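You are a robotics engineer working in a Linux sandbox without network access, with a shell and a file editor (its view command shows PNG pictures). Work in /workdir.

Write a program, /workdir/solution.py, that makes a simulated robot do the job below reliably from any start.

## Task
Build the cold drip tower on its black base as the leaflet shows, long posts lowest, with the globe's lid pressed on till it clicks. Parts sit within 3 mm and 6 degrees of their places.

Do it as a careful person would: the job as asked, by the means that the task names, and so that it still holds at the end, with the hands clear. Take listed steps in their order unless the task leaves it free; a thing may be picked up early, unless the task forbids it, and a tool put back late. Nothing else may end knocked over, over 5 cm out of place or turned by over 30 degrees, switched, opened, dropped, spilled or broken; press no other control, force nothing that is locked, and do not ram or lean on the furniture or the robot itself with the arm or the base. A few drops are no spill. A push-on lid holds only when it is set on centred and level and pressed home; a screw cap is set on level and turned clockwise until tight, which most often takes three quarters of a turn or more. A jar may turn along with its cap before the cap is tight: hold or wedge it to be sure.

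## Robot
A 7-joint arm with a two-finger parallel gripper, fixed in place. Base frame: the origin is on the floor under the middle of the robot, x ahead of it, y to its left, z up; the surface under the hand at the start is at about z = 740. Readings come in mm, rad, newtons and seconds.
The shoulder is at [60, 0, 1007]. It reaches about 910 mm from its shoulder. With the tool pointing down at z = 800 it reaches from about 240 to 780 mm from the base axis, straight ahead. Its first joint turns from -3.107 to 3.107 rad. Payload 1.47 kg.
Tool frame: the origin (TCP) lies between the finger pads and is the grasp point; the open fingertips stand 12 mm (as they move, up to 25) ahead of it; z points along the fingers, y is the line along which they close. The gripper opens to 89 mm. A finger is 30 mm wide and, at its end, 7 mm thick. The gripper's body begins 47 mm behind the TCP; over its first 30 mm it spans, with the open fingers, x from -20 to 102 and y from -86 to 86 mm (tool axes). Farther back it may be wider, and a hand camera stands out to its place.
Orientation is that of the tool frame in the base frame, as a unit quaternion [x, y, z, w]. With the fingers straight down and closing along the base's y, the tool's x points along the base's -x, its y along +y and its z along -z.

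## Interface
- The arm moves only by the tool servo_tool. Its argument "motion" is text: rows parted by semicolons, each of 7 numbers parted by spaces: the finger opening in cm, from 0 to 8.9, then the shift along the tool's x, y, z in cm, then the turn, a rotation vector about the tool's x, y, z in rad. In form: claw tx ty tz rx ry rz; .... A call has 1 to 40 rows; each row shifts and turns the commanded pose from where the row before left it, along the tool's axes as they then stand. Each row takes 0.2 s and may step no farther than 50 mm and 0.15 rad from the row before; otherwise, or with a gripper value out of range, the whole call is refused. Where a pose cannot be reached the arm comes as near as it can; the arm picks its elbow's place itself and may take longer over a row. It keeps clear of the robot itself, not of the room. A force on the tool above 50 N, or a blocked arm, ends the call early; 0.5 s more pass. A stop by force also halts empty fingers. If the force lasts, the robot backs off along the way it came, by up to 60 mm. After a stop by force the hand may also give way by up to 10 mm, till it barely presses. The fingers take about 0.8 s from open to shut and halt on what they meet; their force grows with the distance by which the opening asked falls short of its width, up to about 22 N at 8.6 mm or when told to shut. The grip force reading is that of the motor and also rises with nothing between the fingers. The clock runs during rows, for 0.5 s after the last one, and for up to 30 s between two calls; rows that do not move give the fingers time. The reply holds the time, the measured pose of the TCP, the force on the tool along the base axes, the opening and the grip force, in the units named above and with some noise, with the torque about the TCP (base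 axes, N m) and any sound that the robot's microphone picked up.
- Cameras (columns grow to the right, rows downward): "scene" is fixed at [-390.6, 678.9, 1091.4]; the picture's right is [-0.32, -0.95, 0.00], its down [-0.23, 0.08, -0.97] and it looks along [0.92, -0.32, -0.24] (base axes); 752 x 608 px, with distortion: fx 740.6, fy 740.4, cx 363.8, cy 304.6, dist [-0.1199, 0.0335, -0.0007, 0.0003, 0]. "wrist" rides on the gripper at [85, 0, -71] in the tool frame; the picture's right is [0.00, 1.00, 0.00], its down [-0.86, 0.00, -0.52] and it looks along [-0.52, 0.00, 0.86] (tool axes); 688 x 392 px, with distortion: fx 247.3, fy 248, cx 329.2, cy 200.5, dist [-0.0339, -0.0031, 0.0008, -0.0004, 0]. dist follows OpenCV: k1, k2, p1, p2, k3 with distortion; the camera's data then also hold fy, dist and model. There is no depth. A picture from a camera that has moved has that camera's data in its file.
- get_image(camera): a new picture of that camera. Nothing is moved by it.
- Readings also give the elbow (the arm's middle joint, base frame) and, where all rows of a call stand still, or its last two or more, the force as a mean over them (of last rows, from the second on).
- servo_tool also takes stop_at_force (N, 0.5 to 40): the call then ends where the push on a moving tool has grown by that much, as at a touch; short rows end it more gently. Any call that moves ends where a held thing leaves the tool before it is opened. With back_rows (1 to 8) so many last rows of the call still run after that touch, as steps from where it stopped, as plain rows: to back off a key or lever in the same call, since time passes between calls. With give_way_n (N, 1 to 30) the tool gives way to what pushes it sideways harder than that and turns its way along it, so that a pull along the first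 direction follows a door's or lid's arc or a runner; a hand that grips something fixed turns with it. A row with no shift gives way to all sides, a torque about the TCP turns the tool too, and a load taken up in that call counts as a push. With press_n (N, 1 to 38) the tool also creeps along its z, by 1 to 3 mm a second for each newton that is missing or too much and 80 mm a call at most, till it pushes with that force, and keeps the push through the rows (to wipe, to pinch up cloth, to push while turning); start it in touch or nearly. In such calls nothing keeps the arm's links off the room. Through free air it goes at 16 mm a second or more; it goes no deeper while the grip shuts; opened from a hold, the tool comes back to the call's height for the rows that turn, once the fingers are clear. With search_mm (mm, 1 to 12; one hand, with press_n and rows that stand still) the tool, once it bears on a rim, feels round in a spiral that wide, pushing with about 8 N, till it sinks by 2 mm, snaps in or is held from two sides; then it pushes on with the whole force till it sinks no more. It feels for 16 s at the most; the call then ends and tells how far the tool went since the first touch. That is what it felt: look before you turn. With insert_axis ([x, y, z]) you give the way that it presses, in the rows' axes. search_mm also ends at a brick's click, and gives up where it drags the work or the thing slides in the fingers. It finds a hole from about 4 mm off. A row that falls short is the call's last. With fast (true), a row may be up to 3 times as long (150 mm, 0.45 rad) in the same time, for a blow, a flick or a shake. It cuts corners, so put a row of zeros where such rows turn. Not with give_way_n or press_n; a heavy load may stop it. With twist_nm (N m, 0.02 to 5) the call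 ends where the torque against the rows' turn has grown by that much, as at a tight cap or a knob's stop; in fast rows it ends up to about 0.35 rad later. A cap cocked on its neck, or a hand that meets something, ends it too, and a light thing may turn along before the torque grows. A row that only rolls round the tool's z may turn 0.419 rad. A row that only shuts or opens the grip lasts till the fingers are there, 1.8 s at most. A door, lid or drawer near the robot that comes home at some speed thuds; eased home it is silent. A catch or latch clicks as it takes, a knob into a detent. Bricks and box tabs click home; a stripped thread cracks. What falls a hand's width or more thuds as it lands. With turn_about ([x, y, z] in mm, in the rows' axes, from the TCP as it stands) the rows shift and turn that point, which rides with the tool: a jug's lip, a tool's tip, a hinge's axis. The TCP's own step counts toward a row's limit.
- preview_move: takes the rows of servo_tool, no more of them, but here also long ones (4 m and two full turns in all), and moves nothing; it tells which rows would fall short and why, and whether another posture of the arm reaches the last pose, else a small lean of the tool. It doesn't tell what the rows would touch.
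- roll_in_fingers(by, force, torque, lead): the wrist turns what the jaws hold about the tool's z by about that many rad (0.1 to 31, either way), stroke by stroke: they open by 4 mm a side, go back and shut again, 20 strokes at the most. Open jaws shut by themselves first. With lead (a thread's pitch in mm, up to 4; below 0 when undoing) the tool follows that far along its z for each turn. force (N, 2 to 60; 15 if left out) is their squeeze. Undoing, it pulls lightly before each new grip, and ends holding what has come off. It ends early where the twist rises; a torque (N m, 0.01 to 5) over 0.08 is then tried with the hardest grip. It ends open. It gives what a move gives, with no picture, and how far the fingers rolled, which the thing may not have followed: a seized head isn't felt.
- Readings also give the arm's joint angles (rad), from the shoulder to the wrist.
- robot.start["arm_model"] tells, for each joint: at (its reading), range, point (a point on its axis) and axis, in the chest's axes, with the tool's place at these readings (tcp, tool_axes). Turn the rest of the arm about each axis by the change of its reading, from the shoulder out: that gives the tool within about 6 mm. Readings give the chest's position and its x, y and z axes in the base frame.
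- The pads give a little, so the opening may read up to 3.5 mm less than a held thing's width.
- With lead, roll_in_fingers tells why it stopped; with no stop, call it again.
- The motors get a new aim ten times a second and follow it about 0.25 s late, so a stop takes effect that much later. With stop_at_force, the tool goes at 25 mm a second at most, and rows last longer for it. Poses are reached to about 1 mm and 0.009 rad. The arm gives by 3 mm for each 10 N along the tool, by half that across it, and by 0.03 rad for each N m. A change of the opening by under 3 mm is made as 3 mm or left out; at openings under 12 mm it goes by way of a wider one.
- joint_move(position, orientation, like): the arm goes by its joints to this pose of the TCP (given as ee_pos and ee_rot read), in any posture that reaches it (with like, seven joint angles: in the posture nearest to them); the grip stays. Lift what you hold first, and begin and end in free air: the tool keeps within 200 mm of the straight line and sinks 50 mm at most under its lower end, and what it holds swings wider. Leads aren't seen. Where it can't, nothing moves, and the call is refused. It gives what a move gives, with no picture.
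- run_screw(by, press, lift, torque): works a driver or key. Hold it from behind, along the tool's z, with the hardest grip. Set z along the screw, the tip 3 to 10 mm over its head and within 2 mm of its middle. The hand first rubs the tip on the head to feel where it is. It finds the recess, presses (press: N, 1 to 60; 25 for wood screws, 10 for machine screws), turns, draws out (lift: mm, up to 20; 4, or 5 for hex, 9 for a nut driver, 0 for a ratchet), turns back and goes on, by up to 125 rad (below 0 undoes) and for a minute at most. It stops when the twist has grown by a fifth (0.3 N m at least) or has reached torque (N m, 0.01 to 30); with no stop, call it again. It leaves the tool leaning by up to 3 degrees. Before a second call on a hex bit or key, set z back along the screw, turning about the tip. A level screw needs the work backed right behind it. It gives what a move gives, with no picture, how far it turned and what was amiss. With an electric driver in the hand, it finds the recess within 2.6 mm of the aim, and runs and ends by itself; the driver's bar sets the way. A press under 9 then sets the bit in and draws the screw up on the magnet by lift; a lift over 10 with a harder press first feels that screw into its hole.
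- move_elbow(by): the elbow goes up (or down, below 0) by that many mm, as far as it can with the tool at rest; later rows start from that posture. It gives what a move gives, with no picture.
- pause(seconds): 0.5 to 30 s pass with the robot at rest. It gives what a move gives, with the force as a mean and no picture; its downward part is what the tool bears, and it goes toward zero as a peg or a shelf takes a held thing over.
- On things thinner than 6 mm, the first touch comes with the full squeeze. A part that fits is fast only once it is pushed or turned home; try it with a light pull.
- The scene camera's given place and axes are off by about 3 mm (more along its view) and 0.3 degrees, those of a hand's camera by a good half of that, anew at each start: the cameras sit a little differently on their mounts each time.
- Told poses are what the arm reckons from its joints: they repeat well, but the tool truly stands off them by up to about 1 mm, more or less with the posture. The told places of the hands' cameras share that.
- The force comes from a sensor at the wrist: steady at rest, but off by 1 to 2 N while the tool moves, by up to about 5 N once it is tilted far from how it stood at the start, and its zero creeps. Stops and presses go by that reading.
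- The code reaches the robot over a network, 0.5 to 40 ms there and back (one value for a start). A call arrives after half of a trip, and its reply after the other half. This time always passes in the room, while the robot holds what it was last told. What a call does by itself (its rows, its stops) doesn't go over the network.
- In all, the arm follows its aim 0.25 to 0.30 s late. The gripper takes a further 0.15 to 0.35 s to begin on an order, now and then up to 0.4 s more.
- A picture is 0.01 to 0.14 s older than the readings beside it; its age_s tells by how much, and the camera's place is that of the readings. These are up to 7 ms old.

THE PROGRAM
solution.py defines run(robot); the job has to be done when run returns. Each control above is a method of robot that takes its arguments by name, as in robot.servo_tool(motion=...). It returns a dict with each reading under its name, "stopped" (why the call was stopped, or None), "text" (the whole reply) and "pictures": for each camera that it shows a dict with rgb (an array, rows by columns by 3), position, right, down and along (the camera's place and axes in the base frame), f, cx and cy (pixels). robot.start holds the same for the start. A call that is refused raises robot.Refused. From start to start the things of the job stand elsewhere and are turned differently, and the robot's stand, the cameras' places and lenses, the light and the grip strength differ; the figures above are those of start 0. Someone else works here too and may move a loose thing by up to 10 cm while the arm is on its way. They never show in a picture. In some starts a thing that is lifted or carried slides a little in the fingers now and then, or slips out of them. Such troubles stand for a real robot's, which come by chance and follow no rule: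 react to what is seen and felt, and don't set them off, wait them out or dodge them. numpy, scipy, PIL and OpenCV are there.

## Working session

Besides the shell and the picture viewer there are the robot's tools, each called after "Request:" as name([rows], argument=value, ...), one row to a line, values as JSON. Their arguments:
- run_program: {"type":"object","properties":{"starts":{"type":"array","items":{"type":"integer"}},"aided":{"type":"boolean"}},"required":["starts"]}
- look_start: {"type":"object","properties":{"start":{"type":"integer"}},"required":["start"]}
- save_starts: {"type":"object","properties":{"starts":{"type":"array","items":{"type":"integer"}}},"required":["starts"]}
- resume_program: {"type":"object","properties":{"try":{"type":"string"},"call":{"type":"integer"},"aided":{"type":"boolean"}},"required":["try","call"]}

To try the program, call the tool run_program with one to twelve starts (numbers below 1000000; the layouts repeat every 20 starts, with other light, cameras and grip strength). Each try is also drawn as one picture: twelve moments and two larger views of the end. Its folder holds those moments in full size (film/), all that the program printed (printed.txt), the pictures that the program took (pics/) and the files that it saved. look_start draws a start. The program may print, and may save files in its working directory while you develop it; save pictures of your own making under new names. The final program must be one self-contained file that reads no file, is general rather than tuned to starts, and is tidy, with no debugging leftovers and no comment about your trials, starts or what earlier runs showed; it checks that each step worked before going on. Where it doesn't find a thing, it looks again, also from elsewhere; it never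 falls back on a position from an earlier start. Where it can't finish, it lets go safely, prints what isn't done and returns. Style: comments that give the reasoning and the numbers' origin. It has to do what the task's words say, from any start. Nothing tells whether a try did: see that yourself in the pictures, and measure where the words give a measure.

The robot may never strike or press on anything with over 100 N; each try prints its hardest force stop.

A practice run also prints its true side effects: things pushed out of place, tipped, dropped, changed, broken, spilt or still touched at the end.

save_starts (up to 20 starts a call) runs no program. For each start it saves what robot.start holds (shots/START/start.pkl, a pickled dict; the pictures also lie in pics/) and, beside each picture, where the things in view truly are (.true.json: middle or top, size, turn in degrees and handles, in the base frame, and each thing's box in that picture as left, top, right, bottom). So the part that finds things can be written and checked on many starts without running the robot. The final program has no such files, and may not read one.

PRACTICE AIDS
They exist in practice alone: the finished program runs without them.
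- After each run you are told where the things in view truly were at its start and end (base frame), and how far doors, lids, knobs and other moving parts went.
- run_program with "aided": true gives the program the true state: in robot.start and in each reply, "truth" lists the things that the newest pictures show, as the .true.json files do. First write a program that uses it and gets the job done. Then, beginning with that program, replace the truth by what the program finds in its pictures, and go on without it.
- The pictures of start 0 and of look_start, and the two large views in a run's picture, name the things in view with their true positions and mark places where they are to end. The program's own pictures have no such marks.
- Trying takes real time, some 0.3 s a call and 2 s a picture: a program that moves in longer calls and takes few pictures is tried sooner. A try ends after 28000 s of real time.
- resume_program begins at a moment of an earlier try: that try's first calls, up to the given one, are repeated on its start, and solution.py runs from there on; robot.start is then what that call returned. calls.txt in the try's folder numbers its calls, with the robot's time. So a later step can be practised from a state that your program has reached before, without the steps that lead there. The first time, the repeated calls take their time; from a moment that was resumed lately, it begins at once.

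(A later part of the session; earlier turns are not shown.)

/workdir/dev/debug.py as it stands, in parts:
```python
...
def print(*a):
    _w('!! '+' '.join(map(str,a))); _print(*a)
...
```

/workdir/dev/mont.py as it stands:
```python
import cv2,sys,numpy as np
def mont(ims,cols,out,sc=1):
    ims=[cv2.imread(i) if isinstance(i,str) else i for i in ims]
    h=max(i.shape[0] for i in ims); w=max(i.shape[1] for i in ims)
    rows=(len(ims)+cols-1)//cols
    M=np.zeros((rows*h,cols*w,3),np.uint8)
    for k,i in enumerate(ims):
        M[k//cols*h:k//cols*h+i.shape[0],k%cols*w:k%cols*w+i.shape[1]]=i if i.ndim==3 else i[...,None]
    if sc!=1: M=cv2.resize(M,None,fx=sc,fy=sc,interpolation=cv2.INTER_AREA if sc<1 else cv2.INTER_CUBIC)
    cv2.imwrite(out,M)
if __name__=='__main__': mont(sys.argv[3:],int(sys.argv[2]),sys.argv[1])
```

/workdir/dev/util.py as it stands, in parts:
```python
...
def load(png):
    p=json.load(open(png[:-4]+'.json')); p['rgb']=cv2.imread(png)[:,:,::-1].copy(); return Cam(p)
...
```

```bash
cd /workdir; cut -c1-175 runs/012_start0/log.txt | sed -n '1p;20,200p'
```

```text
camera [-1.5  1.1  1.   0.   0.3 -0. ]
  base [493.7 339.9 748. ] tilt 0 s 0.69
23 plan carafe cost 0.61 polar [729.4   0.1 820.9   0.   -0.3   0. ] opening 63.60
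  25 seen carafe close False support 0.37 score 0.38 moved [-0.4 -0.2  0. ] ERR[-0.3 -0.1  0. ] tilt 0/0
  28 seen carafe close True support 0.28 score 0.36 moved [-0.6  0.3  0. ] ERR[-0.9  0.2  0. ] tilt 0/0
  30 gripped carafe  F[0.3 0.5 0.5] w43.3
  32 hold carafe support 0.31 moved [-1.3 -0.  -0.9] swung -1.28 ERR[-0.6 -0.3  0.6] tilt 0/0 TRIAL ERR[-1.3 -0.4  1.1] tilt 1/0
  34 hold carafe support 0.38 moved [ 1.5  0.  -1.3] swung 0.08 ERR[ 0.8 -1.  -0.8] tilt 0/0 TRIAL ERR[ 1.2 -0.1  0.9] tilt 0/0
  34 tower base support 0.78 moved [ 0.5 -1.   0. ] turned -0.02 ERR[0.7 0.9 0. ] tilt 0/0 yaw -0.6
  38 lined up carafe 
  39 touch carafe left [ 0.4  0.4 -0.3] F[ 0.   0.8 -0.2] w43.3
  42 placed carafe support 0.36 moved [-0.8  1.   0. ] ERR[ 0.6 -1.6  0. ] tilt 0/0 TRIAL ERR[-0.2 -0.6  0. ] tilt 0/0
42 plan long post cost 0.27 polar [549.7   1.5 843.3   0.    0.   -0.1] opening 38.00
  44 seen long post close False support 0.73 score 0.80 moved [ 0.2 -1.8  0. ] ERR[-0.   0.3  0.5] tilt 0/0
  47 seen long post close True support 0.73 score 0.82 moved [-0.1 -0.3  0. ] ERR[-0.1 -0.   0.5] tilt 0/0
  51 gripped long post  F[0.5 0.3 0.2] w17.6
  53 hold long post support 0.60 moved [0.4 0.  0.6] swung 1.12 ERR[ 0.5 -0.6 -0.4] tilt 0/1 TRIAL ERR[ 0.4 -1.4 -1. ] tilt 1/1
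  55 hold long post support 0.48 moved [0.1 0.  0.5] swung 0.71 ERR[-0.1 -0.3  0.8] tilt 0/0 TRIAL ERR[-0.6 -0.6  0.3] tilt 1/0
  55 tower base support 0.47 moved [-0.5  0.1  0. ] turned 0.03 ERR[ 1.1 -0.1  0. ] tilt 0/0 yaw -0.6
  59 lined up long post 
  60 touch long post left [ 0.4 -0.2  0.4] F[ 0.  -0.7  0.3] w17.6
  63 placed long post support 0.71 moved [-1.6 -0.1  0. ] ERR[ 1.2 -0.   0.5] tilt 0/0 TRIAL ERR[-0.4 -0.2  0.5] tilt 0/0
63 plan long post cost 0.28 polar [597.8   1.4 843.3   0.    0.   -0. ] opening 38.00
  65 seen long post close False support 0.62 score 0.74 moved [ 0.3 -2.1  0. ] ERR[ 0.4 -0.1  0.5] tilt 0/0
  68 seen long post close True support 0.63 score 0.77 moved [-0.2 -0.4  0. ] ERR[ 0.2 -0.5  0.5] tilt 0/0
  69 gripped long post  F[0.2 0.1 0. ] w17.6
  71 hold long post support 0.57 moved [ 0.1 -0.   0.9] swung 1.39 ERR[0.4 0.1 0.1] tilt 0/0 TRIAL ERR[ 0.1 -1.3 -0.8] tilt 1/0
  73 hold long post support 0.53 moved [0.7 0.  0.6] swung 1.10 ERR[-0.1 -0.6  0. ] tilt 0/0 TRIAL ERR[-0.4 -1.  -0.6] tilt 1/0
  73 tower base support 0.65 moved [0.1 0.2 0. ] turned -0.00 ERR[0.6 0.  0. ] tilt 0/0 yaw -0.5
  74 lined up long post 
  75 touch long post left [1.4 0.1 0.4] F[ 0.8 -0.3  0.3] w17.6
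  78 placed long post support 0.73 moved [-1.1 -0.9  0. ] ERR[1.3 0.6 0.5] tilt 0/0 TRIAL ERR[ 0.2 -0.3  0.5] tilt 0/0
78 plan long post cost 0.28 polar [647.7   1.4 843.3   0.    0.    0. ] opening 38.00
  80 seen long post close False support 0.65 score 0.75 moved [-0.  -2.5  0. ] ERR[-0.3  0.1  0.5] tilt 0/0
  83 seen long post close True support 0.63 score 0.77 moved [-0.1 -0.2  0. ] ERR[-0.4 -0.1  0.5] tilt 0/0
  84 gripped long post  F[0.5 0.  0.3] w17.6
  86 hold long post support 0.58 moved [ 0.6 -0.   0.1] swung 1.26 ERR[ 0.3 -0.9 -0.4] tilt 0/0 TRIAL ERR[ 0.2 -1.6 -0.5] tilt 1/0
  88 hold long post support 0.49 moved [-0.7  0.   1.5] swung 0.66 ERR[ 0.2 -0.1  0.1] tilt 0/0 TRIAL ERR[-1.2 -0.5 -1.4] tilt 1/0
  88 tower base support 0.65 moved [-0.  -0.4  0. ] turned -0.01 ERR[ 0.8  0.3 -0. ] tilt 0/0 yaw -0.5
  92 lined up long post 
  93 touch long post left [-0.1 -0.1  0.1] F[0.8 0.  0.2] w17.6
  96 placed long post support 0.79 moved [-1.3  0.8  0. ] ERR[ 0.4 -0.7  0.5] tilt 0/0 TRIAL ERR[-0.9  0.1  0.5] tilt 0/0
96 plan plate cost 0.31 polar [616.7   1.1 764.    0.    0.    0.4] opening 73.70
  98 seen plate close False support 0.51 score 0.70 moved [ 0.7 -1.1  0. ] ERR[0.8 0.6 0. ] tilt 0/0 yaw -0.6
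  101 seen plate close True support 0.43 score 0.64 moved [-0.5 -0.7  0. ] ERR[ 0.3 -0.   0. ] tilt 0/0 yaw -0.7
  103 gripped plate  F[-0.1 -0.1  0.2] w53.1
  105 hold plate support 0.54 moved [-0.2  0.  -0.5] swung -0.08 ERR[ 0.7 -0.1  0.5] tilt 0/0 yaw -0.7 TRIAL ERR[ 0.7 -0.3  1. ] tilt 0/0 yaw -0.7
  107 hold plate support 0.44 moved [-1.2  0.  -0.1] swung -0.47 ERR[1.3 0.1 0.6] tilt 0/0 yaw -0.7 TRIAL ERR[ 0.2 -0.2  0.8] tilt 1/0 yaw -0.7
  107 tower base support 0.54 moved [-0.1  0.5  0. ] turned 0.00 ERR[ 0.8 -0.2 -0. ] tilt 0/0 yaw -0.5
  108 lined up plate 
  109 touch plate left [0.5 0.6 0.4] F[ 0.2 -0.1  0.1] w53.1
  112 placed plate support 0.61 moved [-1.4 -0.4  0. ] ERR[ 1.8  0.8 -0. ] tilt 0/0 yaw -0.8 TRIAL ERR[ 0.4  0.4 -0. ] tilt 0/0 yaw -0.8
112 plan cylinder cost 0.27 polar [341.6   0.7 814.5   0.    0.   -0. ] opening 73.70
  114 seen cylinder close False support 0.37 score 0.58 moved [ 0.3 -0.9  0. ] ERR[-0.1  0.9  0. ] tilt 0/0
  117 seen cylinder close True support 0.29 score 0.51 moved [ 0.1 -0.5  0. ] ERR[0.  0.3 0. ] tilt 0/0
  119 gripped cylinder  F[0.4 0.2 0.3] w54.0
  121 hold cylinder support 0.29 moved [ 1.8 -0.  -0.9] swung 0.87 ERR[ 0.1 -0.8  0.3] tilt 0/1 TRIAL ERR[1.1 0.  1.2] tilt 1/1
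  123 hold cylinder support 0.28 moved [ 1.2  0.  -1.4] swung 0.50 ERR[-0.2 -0.4  0.3] tilt 0/1 TRIAL ERR[0.5 0.1 1.7] tilt 0/1
  123 tower plate support 0.57 moved [0.1 0.3 0. ] turned 0.03 ERR[ 0.4  0.4 -0. ] tilt 0/0 yaw -0.8
  127 lined up cylinder 
  128 touch cylinder left [0.9 0.3 0.6] F[-0.1 -0.2  0.6] w53.5
  131 placed cylinder support 0.22 moved [-0.4  0.1  0. ] ERR[ 0.  -0.1 -0. ] tilt 0/0 TRIAL ERR[-0.4  0.  -0. ] tilt 0/0
131 plan disc cost 2.66 polar [618.6   0.  791.7   0.    0.    0.3] opening 31.70
  133 seen disc close False support 0.56 score 0.70 moved [-1.7 -1.1  0. ] ERR[-1.1 -0.5  0.5] tilt 0/0
  136 seen disc close True support 0.43 score 0.59 moved [-0.8 -0.1  0. ] ERR[-1.9 -0.6  0.5] tilt 0/0
  137 gripped disc  F[ 0.4  0.2 -0.2] w12.0
  139 hold disc support 0.31 moved [-1.2  0.   1. ] swung -0.60 ERR[-1.3 -1.3 -0.3] tilt 0/0 TRIAL ERR[-2.3 -1.7 -1.3] tilt 1/0
  141 hold disc support 0.27 moved [ 0.8 -0.   0.8] swung 1.16 ERR[-1.4 -1.7 -0.1] tilt 0/0 TRIAL ERR[-1.  -1.5 -0.9] tilt 1/0
  141 tower plate support 0.65 moved [ 0.3 -0.   0. ] turned -0.02 ERR[-0.5  0.7 -0. ] tilt 0/0 yaw -0.7
  145 lined up disc 
  146 touch disc left [-0.  -0.7 -0.2] F[ 0.4 -0.1  0.4] w12.0
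  149 placed disc support 0.15 moved [-0.1  0.9  0. ] ERR[ -0.5  -2.  -55.5] tilt 0/0 TRIAL ERR[ -0.6  -1.1 -55.5] tilt 0/0
149 plan spreader cost 1.83 polar [711.8   0.4 769.1  -0.   -0.1  -0.1] opening 75.80
  151 seen spreader close False support 0.34 score 0.17 moved [-0.6 -0.6  0. ] ERR[-0.1  0.7  0. ] tilt 0/0
!! Trouble: the spreader was not where it had been seen
159 plan spreader cost 1.82 polar [711.3   0.4 769.1  -0.   -0.1  -0.1] opening 75.80
  161 seen spreader close False support 0.33 score 0.20 moved [-0.5  0.6  0. ] ERR[0.9 0.3 0. ] tilt 0/0
!! Trouble: the spreader was not where it had been seen
169 plan spreader cost 1.82 polar [711.3   0.4 769.1  -0.   -0.1  -0.1] opening 75.80
  171 seen spreader close False support 0.63 score 0.77 moved [-1.  -0.3  0. ] ERR[ 0.1 -0.1  0. ] tilt 0/0
  174 seen spreader close True support 0.41 score 0.62 moved [0.3 0.3 0. ] ERR[0.4 0.2 0. ] tilt 0/0
  176 gripped spreader  F[0.4 0.3 0. ] w55.2
  178 hold spreader support 0.47 moved [-0.6  0.  -0.6] swung -2.34 ERR[ 0.  -0.1  0.3] tilt 0/0 TRIAL ERR[-0.3 -0.2  0.8] tilt 2/0
  180 hold spreader support 0.46 moved [-0.9  0.   0. ] swung -2.63 ERR[ 0.2 -0.8 -1. ] tilt 0/1 TRIAL ERR[-0.3 -1.1 -1.2] tilt 3/1
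  180 tower plate support 0.83 moved [-0.   0.1  0. ] turned 0.01 ERR[-0.1  0.7 -0. ] tilt 0/0 yaw -0.8
  181 lined up spreader 
  182 touch spreader left [ 0.6  0.2 -4.4] F[ 0.5  0.6 -0.5] w55.2
  185 placed spreader support 0.13 moved [0.5 0.  0. ] ERR[ 1.   0.1 41. ] tilt 0/10 TRIAL ERR[ 1.5  0.1 41. ] tilt 0/10
185 plan short post cost 0.27 polar [514.1   1.4 819.3   0.    0.    0. ] opening 38.00
  187 seen short post close False support 0.65 score 0.74 moved [ 0.8 -2.   0. ] ERR[0.6 0.1 0. ] tilt 0/0
  190 seen short post close True support 0.68 score 0.79 moved [-0.2 -0.   0. ] ERR[0.4 0.1 0. ] tilt 0/0
  191 gripped short post  F[0.5 0.1 0.1] w17.6
  193 hold short post support 0.61 moved [-0.4  0.   0.6] swung 0.53 ERR[0.3 0.3 0.4] tilt 0/0 TRIAL ERR[ 0.2 -0.5 -0.2] tilt 1/0
  195 hold short post support 0.35 moved [-0.5  0.  -0.4] swung 0.29 ERR[ 0.6 -0.1  0.6] tilt 0/0 TRIAL ERR[ 0.1 -0.5  1. ] tilt 0/0
  195 tower plate support 0.55 moved [-0.5 -0.1  0. ] turned -0.00 ERR[-0.2  0.8 -0. ] tilt 0/0 yaw -0.8
  196 lined up short post 
  197 touch short post left [ 0.1 -0.3  0.3] F[0.1 0.  0.5] w17.6
  200 placed short post support 0.64 moved [-1.1  0.   0. ] ERR[ 0.2  0.2 -0. ] tilt 0/0 TRIAL ERR[-0.9  0.2 -0. ] tilt 0/0
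200 plan short post cost 0.37 polar [564.6   1.3 819.3   0.    0.    0.1] opening 38.00
  202 seen short post close False support 0.64 score 0.74 moved [ 0.3 -1.8  0. ] ERR[-0.3  0.6  0. ] tilt 0/0
  205 seen short post close True support 0.68 score 0.79 moved [ 0.2 -0.4  0. ] ERR[-0.1  0.2  0. ] tilt 0/0
  206 gripped short post  F[ 1.1 -0.1 -0.1] w17.6
  208 hold short post support 0.42 moved [0.2 0.  0. ] swung 0.46 ERR[ 0.9 -0.5 -0.4] tilt 0/0 TRIAL ERR[ 0.9 -0.6 -0.4] tilt 0/0
  210 hold short post support 0.41 moved [-0.5  0.  -0.7] swung 0.33 ERR[ 0.  -0.7  0.4] tilt 0/0 TRIAL ERR[-0.7 -0.6  1.1] tilt 0/0
  210 tower plate support 0.88 moved [ 0.3 -0.2  0. ] turned -0.01 ERR[-0.7  0.6 -0. ] tilt 0/0 yaw -0.8
  214 lined up short post 
  215 touch short post left [-0.7  0.   0.1] F[ 0.3 -0.1  0.3] w17.6
  218 placed short post support 0.59 moved [-0.8  0.2  0. ] ERR[-0.   0.8 -0. ] tilt 0/0 TRIAL ERR[-0.8  1.  -0. ] tilt 0/0
218 plan short post cost 0.35 polar [617.4   1.3 819.3   0.    0.   -0.1] opening 38.00
  220 seen short post close False support 0.68 score 0.76 moved [ 0.1 -2.3  0. ] ERR[ 0.1 -0.   0. ] tilt 0/0
  223 seen short post close True support 0.72 score 0.81 moved [-0.  -0.6  0. ] ERR[ 0.1 -0.7  0. ] tilt 0/0
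  225 gripped short post  F[0.4 0.1 0. ] w18.1
  227 hold short post support 0.60 moved [ 0.3 -0.   0.9] swung 0.76 ERR[-0.  -0.7  0.2] tilt 0/0 TRIAL ERR[-0.1 -1.  -0.7] tilt 1/0
  229 hold short post support 0.39 moved [ 0.1 -0.   0.2] swung 0.44 ERR[ 0.5 -0.3  0.5] tilt 0/0 TRIAL ERR[ 0.4 -0.5  0.3] tilt 0/0
  229 tower plate support 0.86 moved [-0.1 -0.3  0. ] turned -0.02 ERR[ 0.6  0.5 -0. ] tilt 0/0 yaw -0.8
  233 lined up short post 
  234 touch short post left [0.7 0.1 0.1] F[-0.1 -0.2  0.6] w18.1
  237 placed short post support 0.54 moved [-0.8  0.2  0. ] ERR[ 0.9 -0.5 -0. ] tilt 0/0 TRIAL ERR[ 0.2 -0.3 -0. ] tilt 0/0
237 plan plate cost 0.30 polar [414.4   1.3 764.    0.    0.    0.2] opening 73.70
  239 seen plate close False support 0.62 score 0.77 moved [ 1.  -1.5  0. ] ERR[1.1 0.7 0. ] tilt 0/0 yaw -0.4
  242 seen plate close True support 0.50 score 0.69 moved [-0.1 -0.4  0. ] ERR[1.  0.3 0. ] tilt 0/0 yaw -0.6
  243 gripped plate  F[0.3 0.2 0.6] w53.1
  245 hold plate support 0.59 moved [ 1.2  0.  -0.4] swung 0.07 ERR[ 0.9 -0.1  0.5] tilt 0/0 yaw -0.5 TRIAL ERR[1.1 1.1 0.9] tilt 0/0 yaw -0.5
  247 hold plate support 0.42 moved [ 0.2  0.  -0.2] swung -0.46 ERR[-0.2 -0.7  0.6] tilt 0/0 yaw -0.9 TRIAL ERR[ 0.1 -0.6  0.9] tilt 0/0 yaw -0.9
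  247 tower plate support 0.47 moved [-0.6 -0.   0. ] turned -0.00 ERR[ 0.5  0.1 -0. ] tilt 0/0 yaw -0.8
  249 lined up plate 
  250 touch plate left [-0.1  0.5  0.2] F[ 0.  -0.2  0.1] w53.1
  253 placed plate support 0.56 moved [-0.1  0.2  0. ] ERR[-0.1  0.3 -0. ] tilt 0/0 yaw -0.5 TRIAL ERR[-0.2  0.5 -0. ] tilt 0/0 yaw -0.5
253 plan globe cost 0.27 polar [635.5   0.3 842.4   0.    0.    0.1] opening 67.30
  255 seen globe close False support 0.05 score 0.13 moved [-0.1  0.7  0. ] ERR[-10.1  49.5  10. ] tilt 0/61
!! Trouble: the globe was not where it had been seen
263 plan globe cost 2.54 polar [622.8   0.1 805.    0.9  -0.5  -0.4] opening 67.30
  265 seen globe close False support 0.39 score 0.47 moved [-0.2  0.   0.1] ERR[-0.  -0.4 -0.1] tilt 60/61
  268 seen globe close True support 0.41 score 0.48 moved [ 0.1 -0.3  0.2] ERR[ 0.1 -0.6  0.1] tilt 60/61
  272 gripped globe  F[ 0.1  1.9 -1.6] w47.2
  274 hold globe support 0.44 moved [ 1.1 -0.  -0.6] swung 0.25 ERR[ 0.5 -0.6  0. ] tilt 60/60 TRIAL ERR[ 1.1 -1.5  0.4] tilt 60/60
  276 hold globe support 0.31 moved [-1.3  0.  -0.9] swung -1.60 ERR[-0.5 -0.5  0.7] tilt 0/0 TRIAL ERR[-0.6 -0.6  1.2] tilt 2/0
  276 tower plate support 0.57 moved [0.2 0.3 0. ] turned 0.03 ERR[-0.2  0.5 -0. ] tilt 0/0 yaw -0.5
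  277 lined up globe 
  278 touch globe left [-0.  -0.  11.7] F[0.5 0.4 0.5] w47.2
    STOP 279 stopped in row 2: it sank and bears again, or is held from two sides; the commanded pose is now the measured one
  279 search globe left [ 1.  -2.8  0.4] F[-0.2  0.6  0.3] w47.2
  282 placed globe support 0.26 moved [-1.2  0.4  0. ] ERR[ 0.5 -1.3 -0. ] tilt 0/0 TRIAL ERR[-0.6 -0.8 -0. ] tilt 0/0
282 plan lid cost 1.14 polar [512.7   0.  769.8   0.    0.   -0. ] opening 71.70
  284 seen lid close False support 0.50 score 0.67 moved [0. 0. 0.] ERR[0.4 0.3 0. ] tilt 0/0
  287 seen lid close True support 0.38 score 0.54 moved [-0.1 -0.1  0. ] ERR[0.3 0.2 0. ] tilt 0/0
  288 gripped lid  F[ 0.5 -0.1 -0.1] w50.8
  290 hold lid support 0.43 moved [ 1.5 -0.  -2.2] swung 2.78 ERR[-0.1 -0.8 -0.6] tilt 0/0 TRIAL ERR[ 0.9 -0.8  1.6] tilt 3/0
  292 hold lid support 0.36 moved [ 1.4 -0.  -1.4] swung 2.17 ERR[ 0.  -0.9 -0.8] tilt 0/0 TRIAL ERR[ 0.8 -0.3  0.6] tilt 2/0
  292 tower plate support 0.57 moved [-0.1 -0.6  0. ] turned -0.13 ERR[-0.   0.8 -0. ] tilt 0/0 yaw 0.6
  296 lined up lid 
  297 touch lid left [-0.4  0.4  0.4] F[0.  0.2 0.9] w50.8
  300 placed lid support 0.58 moved [-0.4  1.2  0. ] ERR[-0.2 -1.3 -0. ] tilt 0/0 TRIAL ERR[-0.6 -0.1 -0. ] tilt 0/0
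    HEARD 304 snap
  304 press lid left [-0.2  0.2  0.8] F[0.3 0.  0.3] w0.0
305 plan rod cost 0.95 polar [652.    0.1 855.8   0.   -0.1   0.1] opening 38.00
  307 seen rod close False support 0.58 score 0.66 moved [ 0.6 -1.4  0. ] ERR[-0.3 -0.5  0. ] tilt 0/1
  310 seen rod close True support 0.56 score 0.70 moved [-0.   0.2  0. ] ERR[-0.3 -0.3  0. ] tilt 0/1
  311 gripped rod  F[0.6 0.2 0.4] w17.6
  313 hold rod support 0.15 moved [-0.9  0.   0.3] swung -0.43 ERR[-0.2 -1.7  0.5] tilt 0/1 TRIAL ERR[-0.7 -1.8  0.1] tilt 0/1
  315 hold rod support 0.15 moved [-0.5  0.   0. ] swung -0.48 ERR[-0.2 -1.1 -0.4] tilt 0/1 TRIAL ERR[-0.3 -1.2 -0.5] tilt 0/1
  315 tower plate support 0.67 moved [0.2 0.3 0. ] turned -0.01 ERR[-0.1  0.1 -0. ] tilt 0/0 yaw 0.4
  316 lined up rod 
  317 touch rod left [0.6 0.  0.2] F[0.1 0.3 0.3] w17.6
  320 placed rod support 0.49 moved [-0.  1.  0.] ERR[ 0.6 -0.7 -0. ] tilt 0/0 TRIAL ERR[ 0.5  0.3 -0. ] tilt 0/0
real time 1069 cpu 62
```

```bash
cd /workdir; R=runs/012_start0; python3 dev/mont.py /tmp/v/a.png 2 $R/pics/141_wrist.png $R/pics/149_wrist.png $R/pics/151_wrist.png $R/pics/161_wrist.png; sed -n 144,150p $R/calls.txt; python3 - <<'E'
import pickle
for r in pickle.load(open('/workdir/runs/012_start0/rec.pkl','rb')):
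    if r['pic'] in (149,151): print(r['pic'],r['hand'][0],r['hand'][2],[(t['name'],t['centre'],t['tilt']) for t in r['truth'] if t['name'] in('grounds cylinder','filter disc')])
E
```

```text
144 247.2 s servo_tool
145 248.2 s servo_tool
146 252.6 s servo_tool
147 254.0 s servo_tool
148 255.7 s servo_tool
149 255.7 s get_image
150 267.6 s servo_tool
149 [494.9 340.1 973.4] 22.5 [('grounds cylinder', [494.0, 340.0, 928.0], 0), ('filter disc', [495.0, 341.0, 940.0], 0)]
151 [708.8 275.2 826.1] 41.6 [('grounds cylinder', [717.0, 279.0, 783.0], 13), ('filter disc', [714.0, 278.0, 797.0], 11)][ WARN:0@0.016] global loadsave.cpp:275 findDecoder imread_('runs/012_start0/pics/141_wrist.png'): can't open/read file: check file path/integrity
[ WARN:0@0.016] global loadsave.cpp:275 findDecoder imread_('runs/012_start0/pics/149_wrist.png'): can't open/read file: check file path/integrity
[ WARN:0@0.016] global loadsave.cpp:275 findDecoder imread_('runs/012_start0/pics/151_wrist.png'): can't open/read file: check file path/integrity
[ WARN:0@0.017] global loadsave.cpp:275 findDecoder imread_('runs/012_start0/pics/161_wrist.png'): can't open/read file: check file path/integrity
Traceback (most recent call last):
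  File "/workdir/dev/mont.py", line 11, in <module>
    if __name__=='__main__': mont(sys.argv[3:],int(sys.argv[2]),sys.argv[1])
                             ~~~~^^^^^^^^^^^^^^^^^^^^^^^^^^^^^^^^^^^^^^^^^^^
  File "/workdir/dev/mont.py", line 4, in mont
    h=max(i.shape[0] for i in ims); w=max(i.shape[1] for i in ims)
  File "/workdir/dev/mont.py", line 4, in <genexpr>
    h=max(i.shape[0] for i in ims); w=max(i.shape[1] for i in ims)
          ^^^^^^^
AttributeError: 'NoneType' object has no attribute 'shape'
```

View /tmp/v/a.png

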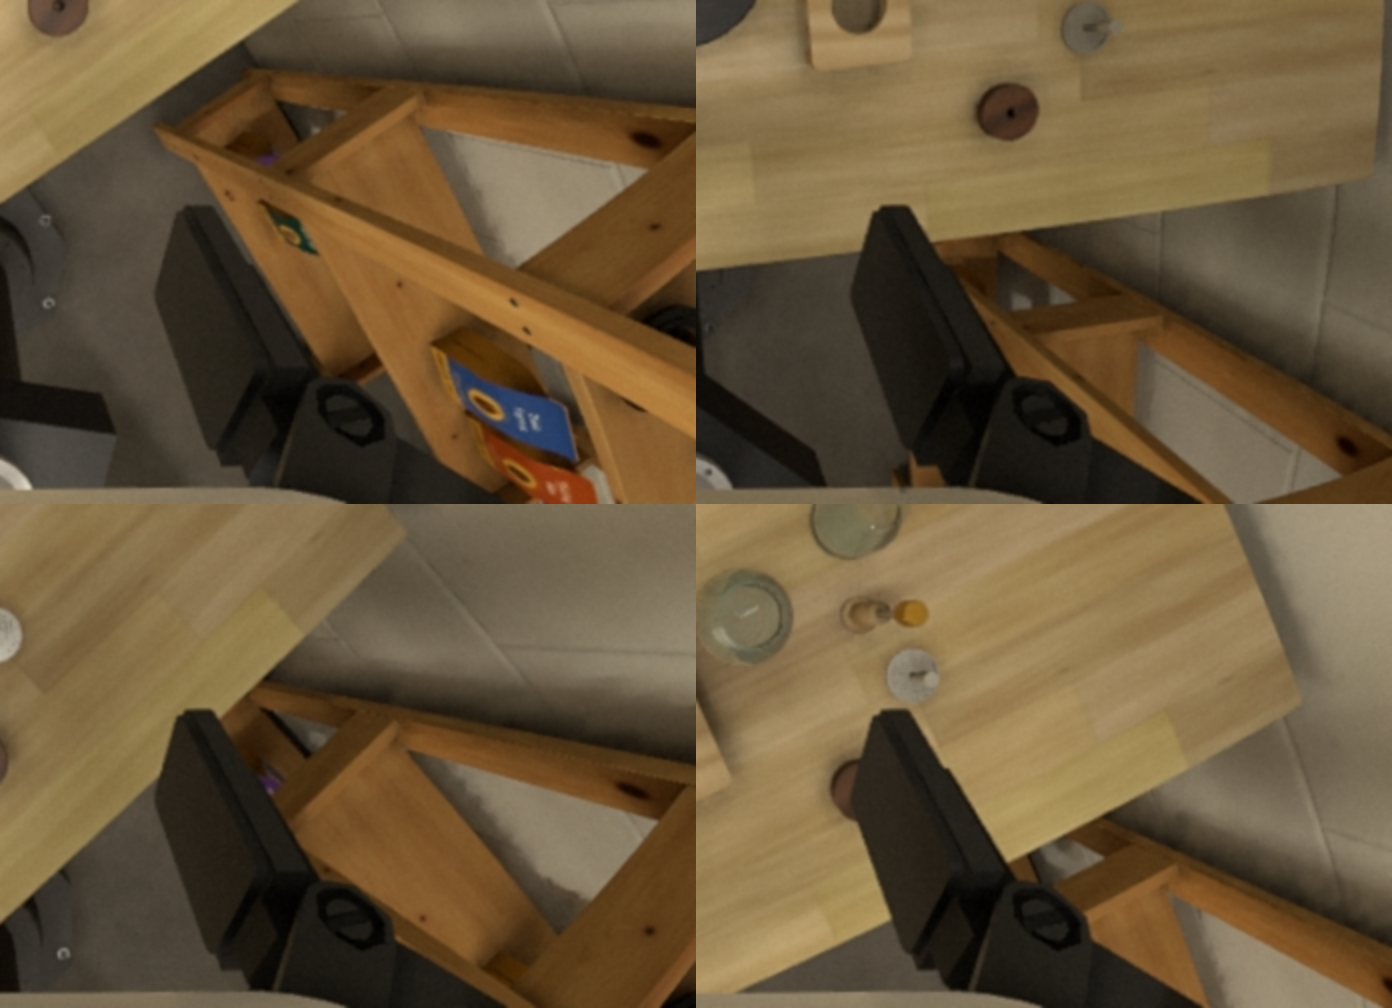

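```bash
cd /workdir; R=runs/012_start0; ls $R $R/pics | tr '\n' ' ' | cut -c1-1500; du -sh $R; df -h /workdir | tail -1; nproc
```

```text
runs/012_start0: calls.txt film film.png log.txt pics printed.txt rec.pkl solution.py  runs/012_start0/pics: 000_scene.json 000_scene.png 000_wrist.json 000_wrist.png 004_wrist.json 004_wrist.png 006_wrist.json 006_wrist.png 009_wrist.json 009_wrist.png 011_wrist.json 011_wrist.png 014_wrist.json 014_wrist.png 016_wrist.json 016_wrist.png 019_wrist.json 019_wrist.png 021_wrist.json 021_wrist.png 024_wrist.json 024_wrist.png 026_wrist.json 026_wrist.png 029_wrist.json 029_wrist.png 032_wrist.json 032_wrist.png 035_wrist.json 035_wrist.png 040_wrist.json 040_wrist.png 043_wrist.json 043_wrist.png 052_wrist.json 052_wrist.png 055_wrist.json 055_wrist.png 058_wrist.json 058_wrist.png 065_wrist.json 065_wrist.png 068_wrist.json 068_wrist.png 077_wrist.json 077_wrist.png 080_wrist.json 080_wrist.png 083_wrist.json 083_wrist.png 086_wrist.json 086_wrist.png 089_wrist.json 089_wrist.png 094_wrist.json 094_wrist.png 097_wrist.json 097_wrist.png 100_wrist.json 100_wrist.png 103_wrist.json 103_wrist.png 106_wrist.json 106_wrist.png 115_wrist.json 115_wrist.png 117_wrist.json 117_wrist.png 120_wrist.json 120_wrist.png 125_wrist.json 125_wrist.png 127_wrist.json 127_wrist.png 133_wrist.json 133_wrist.png 136_wrist.json 136_wrist.png 139_wrist.json 139_wrist.png 143_wrist.json 143_wrist.png 146_wrist.json 146_wrist.png 154_wrist.json 154_wrist.png 157_wrist.json 157_wrist.png 160_wrist.json 160_wrist.png 163_wrist.json 163_wrist.png 165_wrist.json 165_wrist.png 174_wrist.json 174_wrist.png
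45M	runs/012_start0
/dev/vda        252G  1.9G   80G   3% /
2
```

```bash
cd /workdir; wc -l src/*.py dev/*.py; cat src/00_head.py src/10_parts.py
```

```text
    59 src/00_head.py
   174 src/10_parts.py
   277 src/20_see.py
   246 src/30_find.py
   250 src/40_plan.py
    74 src/50_arm.py
   366 src/60_job.py
    93 dev/aided0.py
    16 dev/data.py
    48 dev/debug.py
    34 dev/lib0.py
    47 dev/lib1.py
    11 dev/mont.py
    35 dev/shapefit.py
  1446 dev/sol.py
    13 dev/t1.py
    22 dev/t2.py
     6 dev/t3.py
    29 dev/t4.py
    36 dev/tv.py
    53 dev/util.py
  3335 total
"""Builds the cold drip tower in the leaflet's order.

The parts are found by their colours in the wrist camera's pictures and measured by fitting their
outlines. For each part a grasp is chosen that is in reach and clear of all else, both where the part
stands and at the tower. Each part is set down by touch and then checked by its depth and by sight.
Lengths are in mm, angles in rad and forces in N.
"""
import copy

import cv2
import numpy as np
from scipy import ndimage, signal
from scipy.spatial.transform import Rotation

BENCH = 740.0                              # height of the bench top, from the task
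SHOULDER = np.array([60.0, 0.0, 1007.0])   # from the task
UP = np.array([0.0, 0.0, 1.0])


class Trouble(Exception):
    """A step did not work out; the text says what was seen or felt."""


def unit(v):
    return v / np.maximum(np.linalg.norm(v, axis=-1, keepdims=True), 1e-9)


def turn(vector):
    return Rotation.from_rotvec(vector).as_matrix()


def turn_z(angle):
    return turn(np.multiply.outer(angle, UP))


def turn_between(a, b):
    """The shortest turn that takes direction a to direction b, as a rotation vector."""
    axis = np.cross(a, b)
    size = np.linalg.norm(axis)
    return axis / size * np.arctan2(size, a @ b) if size > 1e-9 else np.array([np.pi * (a @ b < 0), 0, 0])


def wrap(angle, period=2 * np.pi):
    return (angle + period / 2) % period - period / 2


def ramp(x, zero, one):
    return np.clip((x - zero) / (one - zero), 0, 1)


def level(angle):
    """The level direction at this angle from the x axis."""
    return np.stack([np.cos(angle), np.sin(angle), np.zeros_like(angle, float)], -1)


def flat_gap(a, b):
    return float(np.hypot(a[0] - b[0], a[1] - b[1]))


# ------------------------------------------------------------------------------------------ the parts

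class Shape:
    """A turned solid. Its cut lists (radius, height) corners, out from the middle of the foot, up the
    outside and back in. A detail is a further (cut, stuff) that stands at each of the three post places.
    Below the height bare the solid does not have its stuff's colour."""

    PAD, CELL = 80.0, 0.5

    def __init__(self, stuff, cut, detail=None, bare=0):
        self.stuff, self.bare = stuff, bare
        self.cut = np.array(cut, float)
        self.radius, self.height = self.cut.max(0)
        self.pieces = [(self.cut, stuff, np.zeros(3))]
        if detail:
            self.pieces += [(np.array(detail[0], float), detail[1], place) for place in POST_PLACES]
        # A table of the signed distance over radius and height serves for sight lines and for clearances.
        grid = np.stack(np.meshgrid(np.arange(0, self.radius + self.PAD, self.CELL),
                                    np.arange(-self.PAD, self.height + self.PAD, self.CELL), indexing='ij'), -1)
        distance = np.full(grid.shape[:2], np.inf)
        inside = np.zeros(grid.shape[:2], bool)
        for a, b in zip(self.cut, np.roll(self.cut, -1, 0)):
            if (a[0] == 0 and b[0] == 0) or (a == b).all():
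                continue
            share = np.clip((grid - a) @ (b - a) / ((b - a) @ (b - a)), 0, 1)
            distance = np.minimum(distance, np.linalg.norm(grid - a - share[..., None] * (b - a), axis=-1))
            if a[1] != b[1]:
                crossing = a[0] + (grid[..., 1] - a[1]) * (b[0] - a[0]) / (b[1] - a[1])
                inside ^= ((a[1] > grid[..., 1]) != (b[1] > grid[..., 1])) & (crossing > grid[..., 0])
        self.table = np.where(inside, -distance, distance).astype(np.float32)

    def distance(self, points):
        """Signed distance of points given in the shape's own axes; far ones come out as PAD or more."""
        i = np.hypot(points[..., 0], points[..., 1]) / self.CELL + 0.5
        j = (points[..., 2] + self.PAD) / self.CELL + 0.5
        return self.table[np.minimum(i, self.table.shape[0] - 1).astype(int),
                          np.clip(j, 0, self.table.shape[1] - 1).astype(int)]

    def skin(self, step):
        """Points about a step apart all over the surface."""
        rings = []
        for a, b in zip(self.cut[:-1], self.cut[1:]):
            for radius, height in np.linspace(a, b, int(np.linalg.norm(b - a) / step) + 2)[:-1]:
                angles = np.linspace(0, 2 * np.pi, int(2 * np.pi * radius / step) + 1, endpoint=False)
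                rings.append(radius * level(angles + height) + height * UP)
        return np.concatenate(rings)


class Block:
    """A box that stands on the middle of its foot, with 46 mm holes at these places in its top."""

    stuff = 'wood'

    def __init__(self, length, width, height, holes=()):
        self.pieces = [(np.array([(30.0, 0), (23, 0), (23, -10)]), None, place) for place in holes]
        self.half = np.array([length, width, height]) / 2
        self.radius, self.height = np.hypot(length, width) / 2, height

    def distance(self, points):
        over = np.abs(points - self.half[2] * UP) - self.half
        return np.linalg.norm(np.maximum(over, 0), axis=-1) + np.minimum(over.max(-1), 0)


def post_cut(body, length):
    return [(0, 0), (8.9, 0), (8.9, body), (4, body), (3.8, length - 1.5), (2.4, length), (0, length)]


# All sizes were measured on the parts of the kit. Hollows that no finger enters are left filled.
POST_PLACES = 56 * level(np.radians([0, 120, 240]))
RACK_HOLES = np.array([[-45.0, 0, 30], [45.0, 0, 30]])
SHAPES = {
    'base': Shape('black', [(0, 0), (79.8, 0), (79.8, 15.5), (0, 16)], ([(4, 16), (3.8, 26.5), (2.4, 28), (0, 28)], 'brass')),
    'carafe': Shape('glass', [(0, 0), (31, 0), (33.2, 7), (33, 35.4), (21.8, 54), (21.8, 74), (0, 74)]),
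    'long post': Shape('brass', post_cut(96, 119)),
    'short post': Shape('brass', post_cut(70, 82)),
    'plate': Shape('walnut', [(22.5, 0), (70.8, 0), (71, 12), (22.5, 12), (22.5, 0)],
                   ([(8, 12), (4.5, 12), (4.5, 0)], None)),
    'cylinder': Shape('glass', [(0, 0), (3.6, 0), (3.8, 6), (21.2, 13.5), (21.3, 28), (26.8, 28), (27, 74),
                                (24.6, 74), (24.6, 31), (0, 31)]),
    'disc': Shape('steel', [(0, 0), (23, 0), (23.2, 3), (3, 3), (3, 23), (5.8, 23), (5.8, 35), (0, 35)]),
    'spreader': Shape('copper', [(0, 0), (23, 0), (23, 6), (27.5, 6), (27.9, 16), (0, 16)]),
    'globe': Shape('glass', [(0, 0), (3.8, 0), (4, 6), (20.5, 7), (21.4, 17), (27.4, 23.5), (32.3, 30.4), (35.6, 38.2),
                             (36.9, 46), (35.8, 56), (32.2, 66), (23.5, 76), (23.6, 96), (0, 96)]),
    'lid': Shape('walnut', [(4, 0), (21, 0), (21, 6), (25.5, 6), (25.8, 18), (4.3, 18), (4, 0)]),
    'rod': Shape('brass', [(0, 0), (3, 0), (3, 82), (8.8, 82), (8.8, 96), (0, 96)], bare=82),
    'rod stand': Shape('wood', [(0, 0), (16, 0), (16, 8), (9.3, 8), (9, 48), (0, 48)]),
    'rack': Block(190, 85, 30, RACK_HOLES),
    'leaflet': Block(440, 10, 310),
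}


class Thing:
    """A shape at a place: foot is the middle of its foot, and the columns of axes are its own axes."""

    def __init__(self, kind, foot, axes=None):
        self.kind, self.shape = kind, SHAPES[kind]
        self.foot = np.array(foot, float)
        self.axes = np.eye(3) if axes is None else np.array(axes, float)

    @property
    def axis(self):
        return self.axes[:, 2]

    @property
    def middle(self):
        return self.foot + self.axis * self.shape.height / 2

    @property
    def tilt(self):
        return float(np.arccos(np.clip(self.axis[2], -1, 1)))

    @property
    def yaw(self):
        return float(np.arctan2(self.axes[1, 0], self.axes[0, 0]))

    @property
    def span(self):
        """Radius of a ball round the middle that holds all of the thing."""
        return float(np.hypot(self.shape.radius, self.shape.height / 2))

    def place(self, points):
        return self.foot + points @ self.axes.T

    def distance(self, points):
        return self.shape.distance((points - self.foot) @ self.axes)

    def shift(self, step):
        """Moves by step[:3] and turns about the middle by step[3:]."""
        middle = self.middle + step[:3]
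        self.axes = turn(step[3:]) @ self.axes
        self.foot = middle - self.axis * self.shape.height / 2

    def copy(self):
        return Thing(self.kind, self.foot, self.axes)


# ------------------------------------------------------------------------------------------- the hand

def fingertip(opening):
    """How far the fingertips stand ahead of the TCP; the fingers swing on links 54.7 mm long."""
    return float(np.sqrt(54.7 ** 2 - (opening / 2 - 9.5) ** 2) - 29.4)


def hand_blocks(opening):
    """The hand as blocks of 2 x 2 x 2 corners in tool axes, the two fingers' four blocks each coming first.
    Each is given by its x range and by (inner y, outer y, z) at its front and at its back."""
    half, tip = opening / 2, fingertip(opening)
    elbow_y, elbow_z = np.interp(opening, [0, 18, 50, 89], [51, 59, 73, 86]), tip - np.interp(opening, [0, 18, 50, 89], [60, 63, 73, 78])
    finger = [(-15, 15, (half, half + 7, tip), (half, half + 7, tip - 11)),
              (-15, 15, (half, half + 13, tip - 11), (half, half + 13, tip - 38)),
              (-17, 17, (half + 1, half + 20, tip - 38), (half + 1, half + 24, tip - 52)),
              (-17, 17, (half + 4, half + 24, tip - 45), (30, elbow_y, elbow_z))]
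    finger += [(x0, x1, (-a[0], -a[1], a[2]), (-b[0], -b[1], b[2])) for x0, x1, a, b in finger]
    rest = [(-20, 20, (-elbow_y, elbow_y, min(elbow_z, -47)), (-60, 60, -100)),   # the links' roots
            (-26, 26, (-53, 53, -47), (-53, 53, -90)),                             # the body
            (-38, 38, (-53, 53, -90), (-45, 45, -175)),
            (-56, -30, (-15, 15, -78), (-15, 15, -120)),                           # its connector
            (77, 112, (-14, 14, -60), (-14, 14, -100)),                            # the camera
            (30, 100, (-14, 14, -95), (-14, 14, -150))]                            # and its bracket
    return np.array([[[[(x, end[side], end[2]) for side in (0, 1)] for end in (front, back)] for x in (x0, x1)]
                     for x0, x1, front, back in finger + rest], float)


def block_skin(corners, step):
    """Points about a step apart on the faces of one such block."""
    points = corners
    for axis in range(3):
        low, high = np.take(points, 0, axis), np.take(points, 1, axis)
        points = np.linspace(low, high, int(np.linalg.norm(high - low, axis=-1).max() / step) + 2, axis=axis)
    outer = np.ones(points.shape[:3], bool)
    outer[1:-1, 1:-1, 1:-1] = False
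    return points[outer]
```

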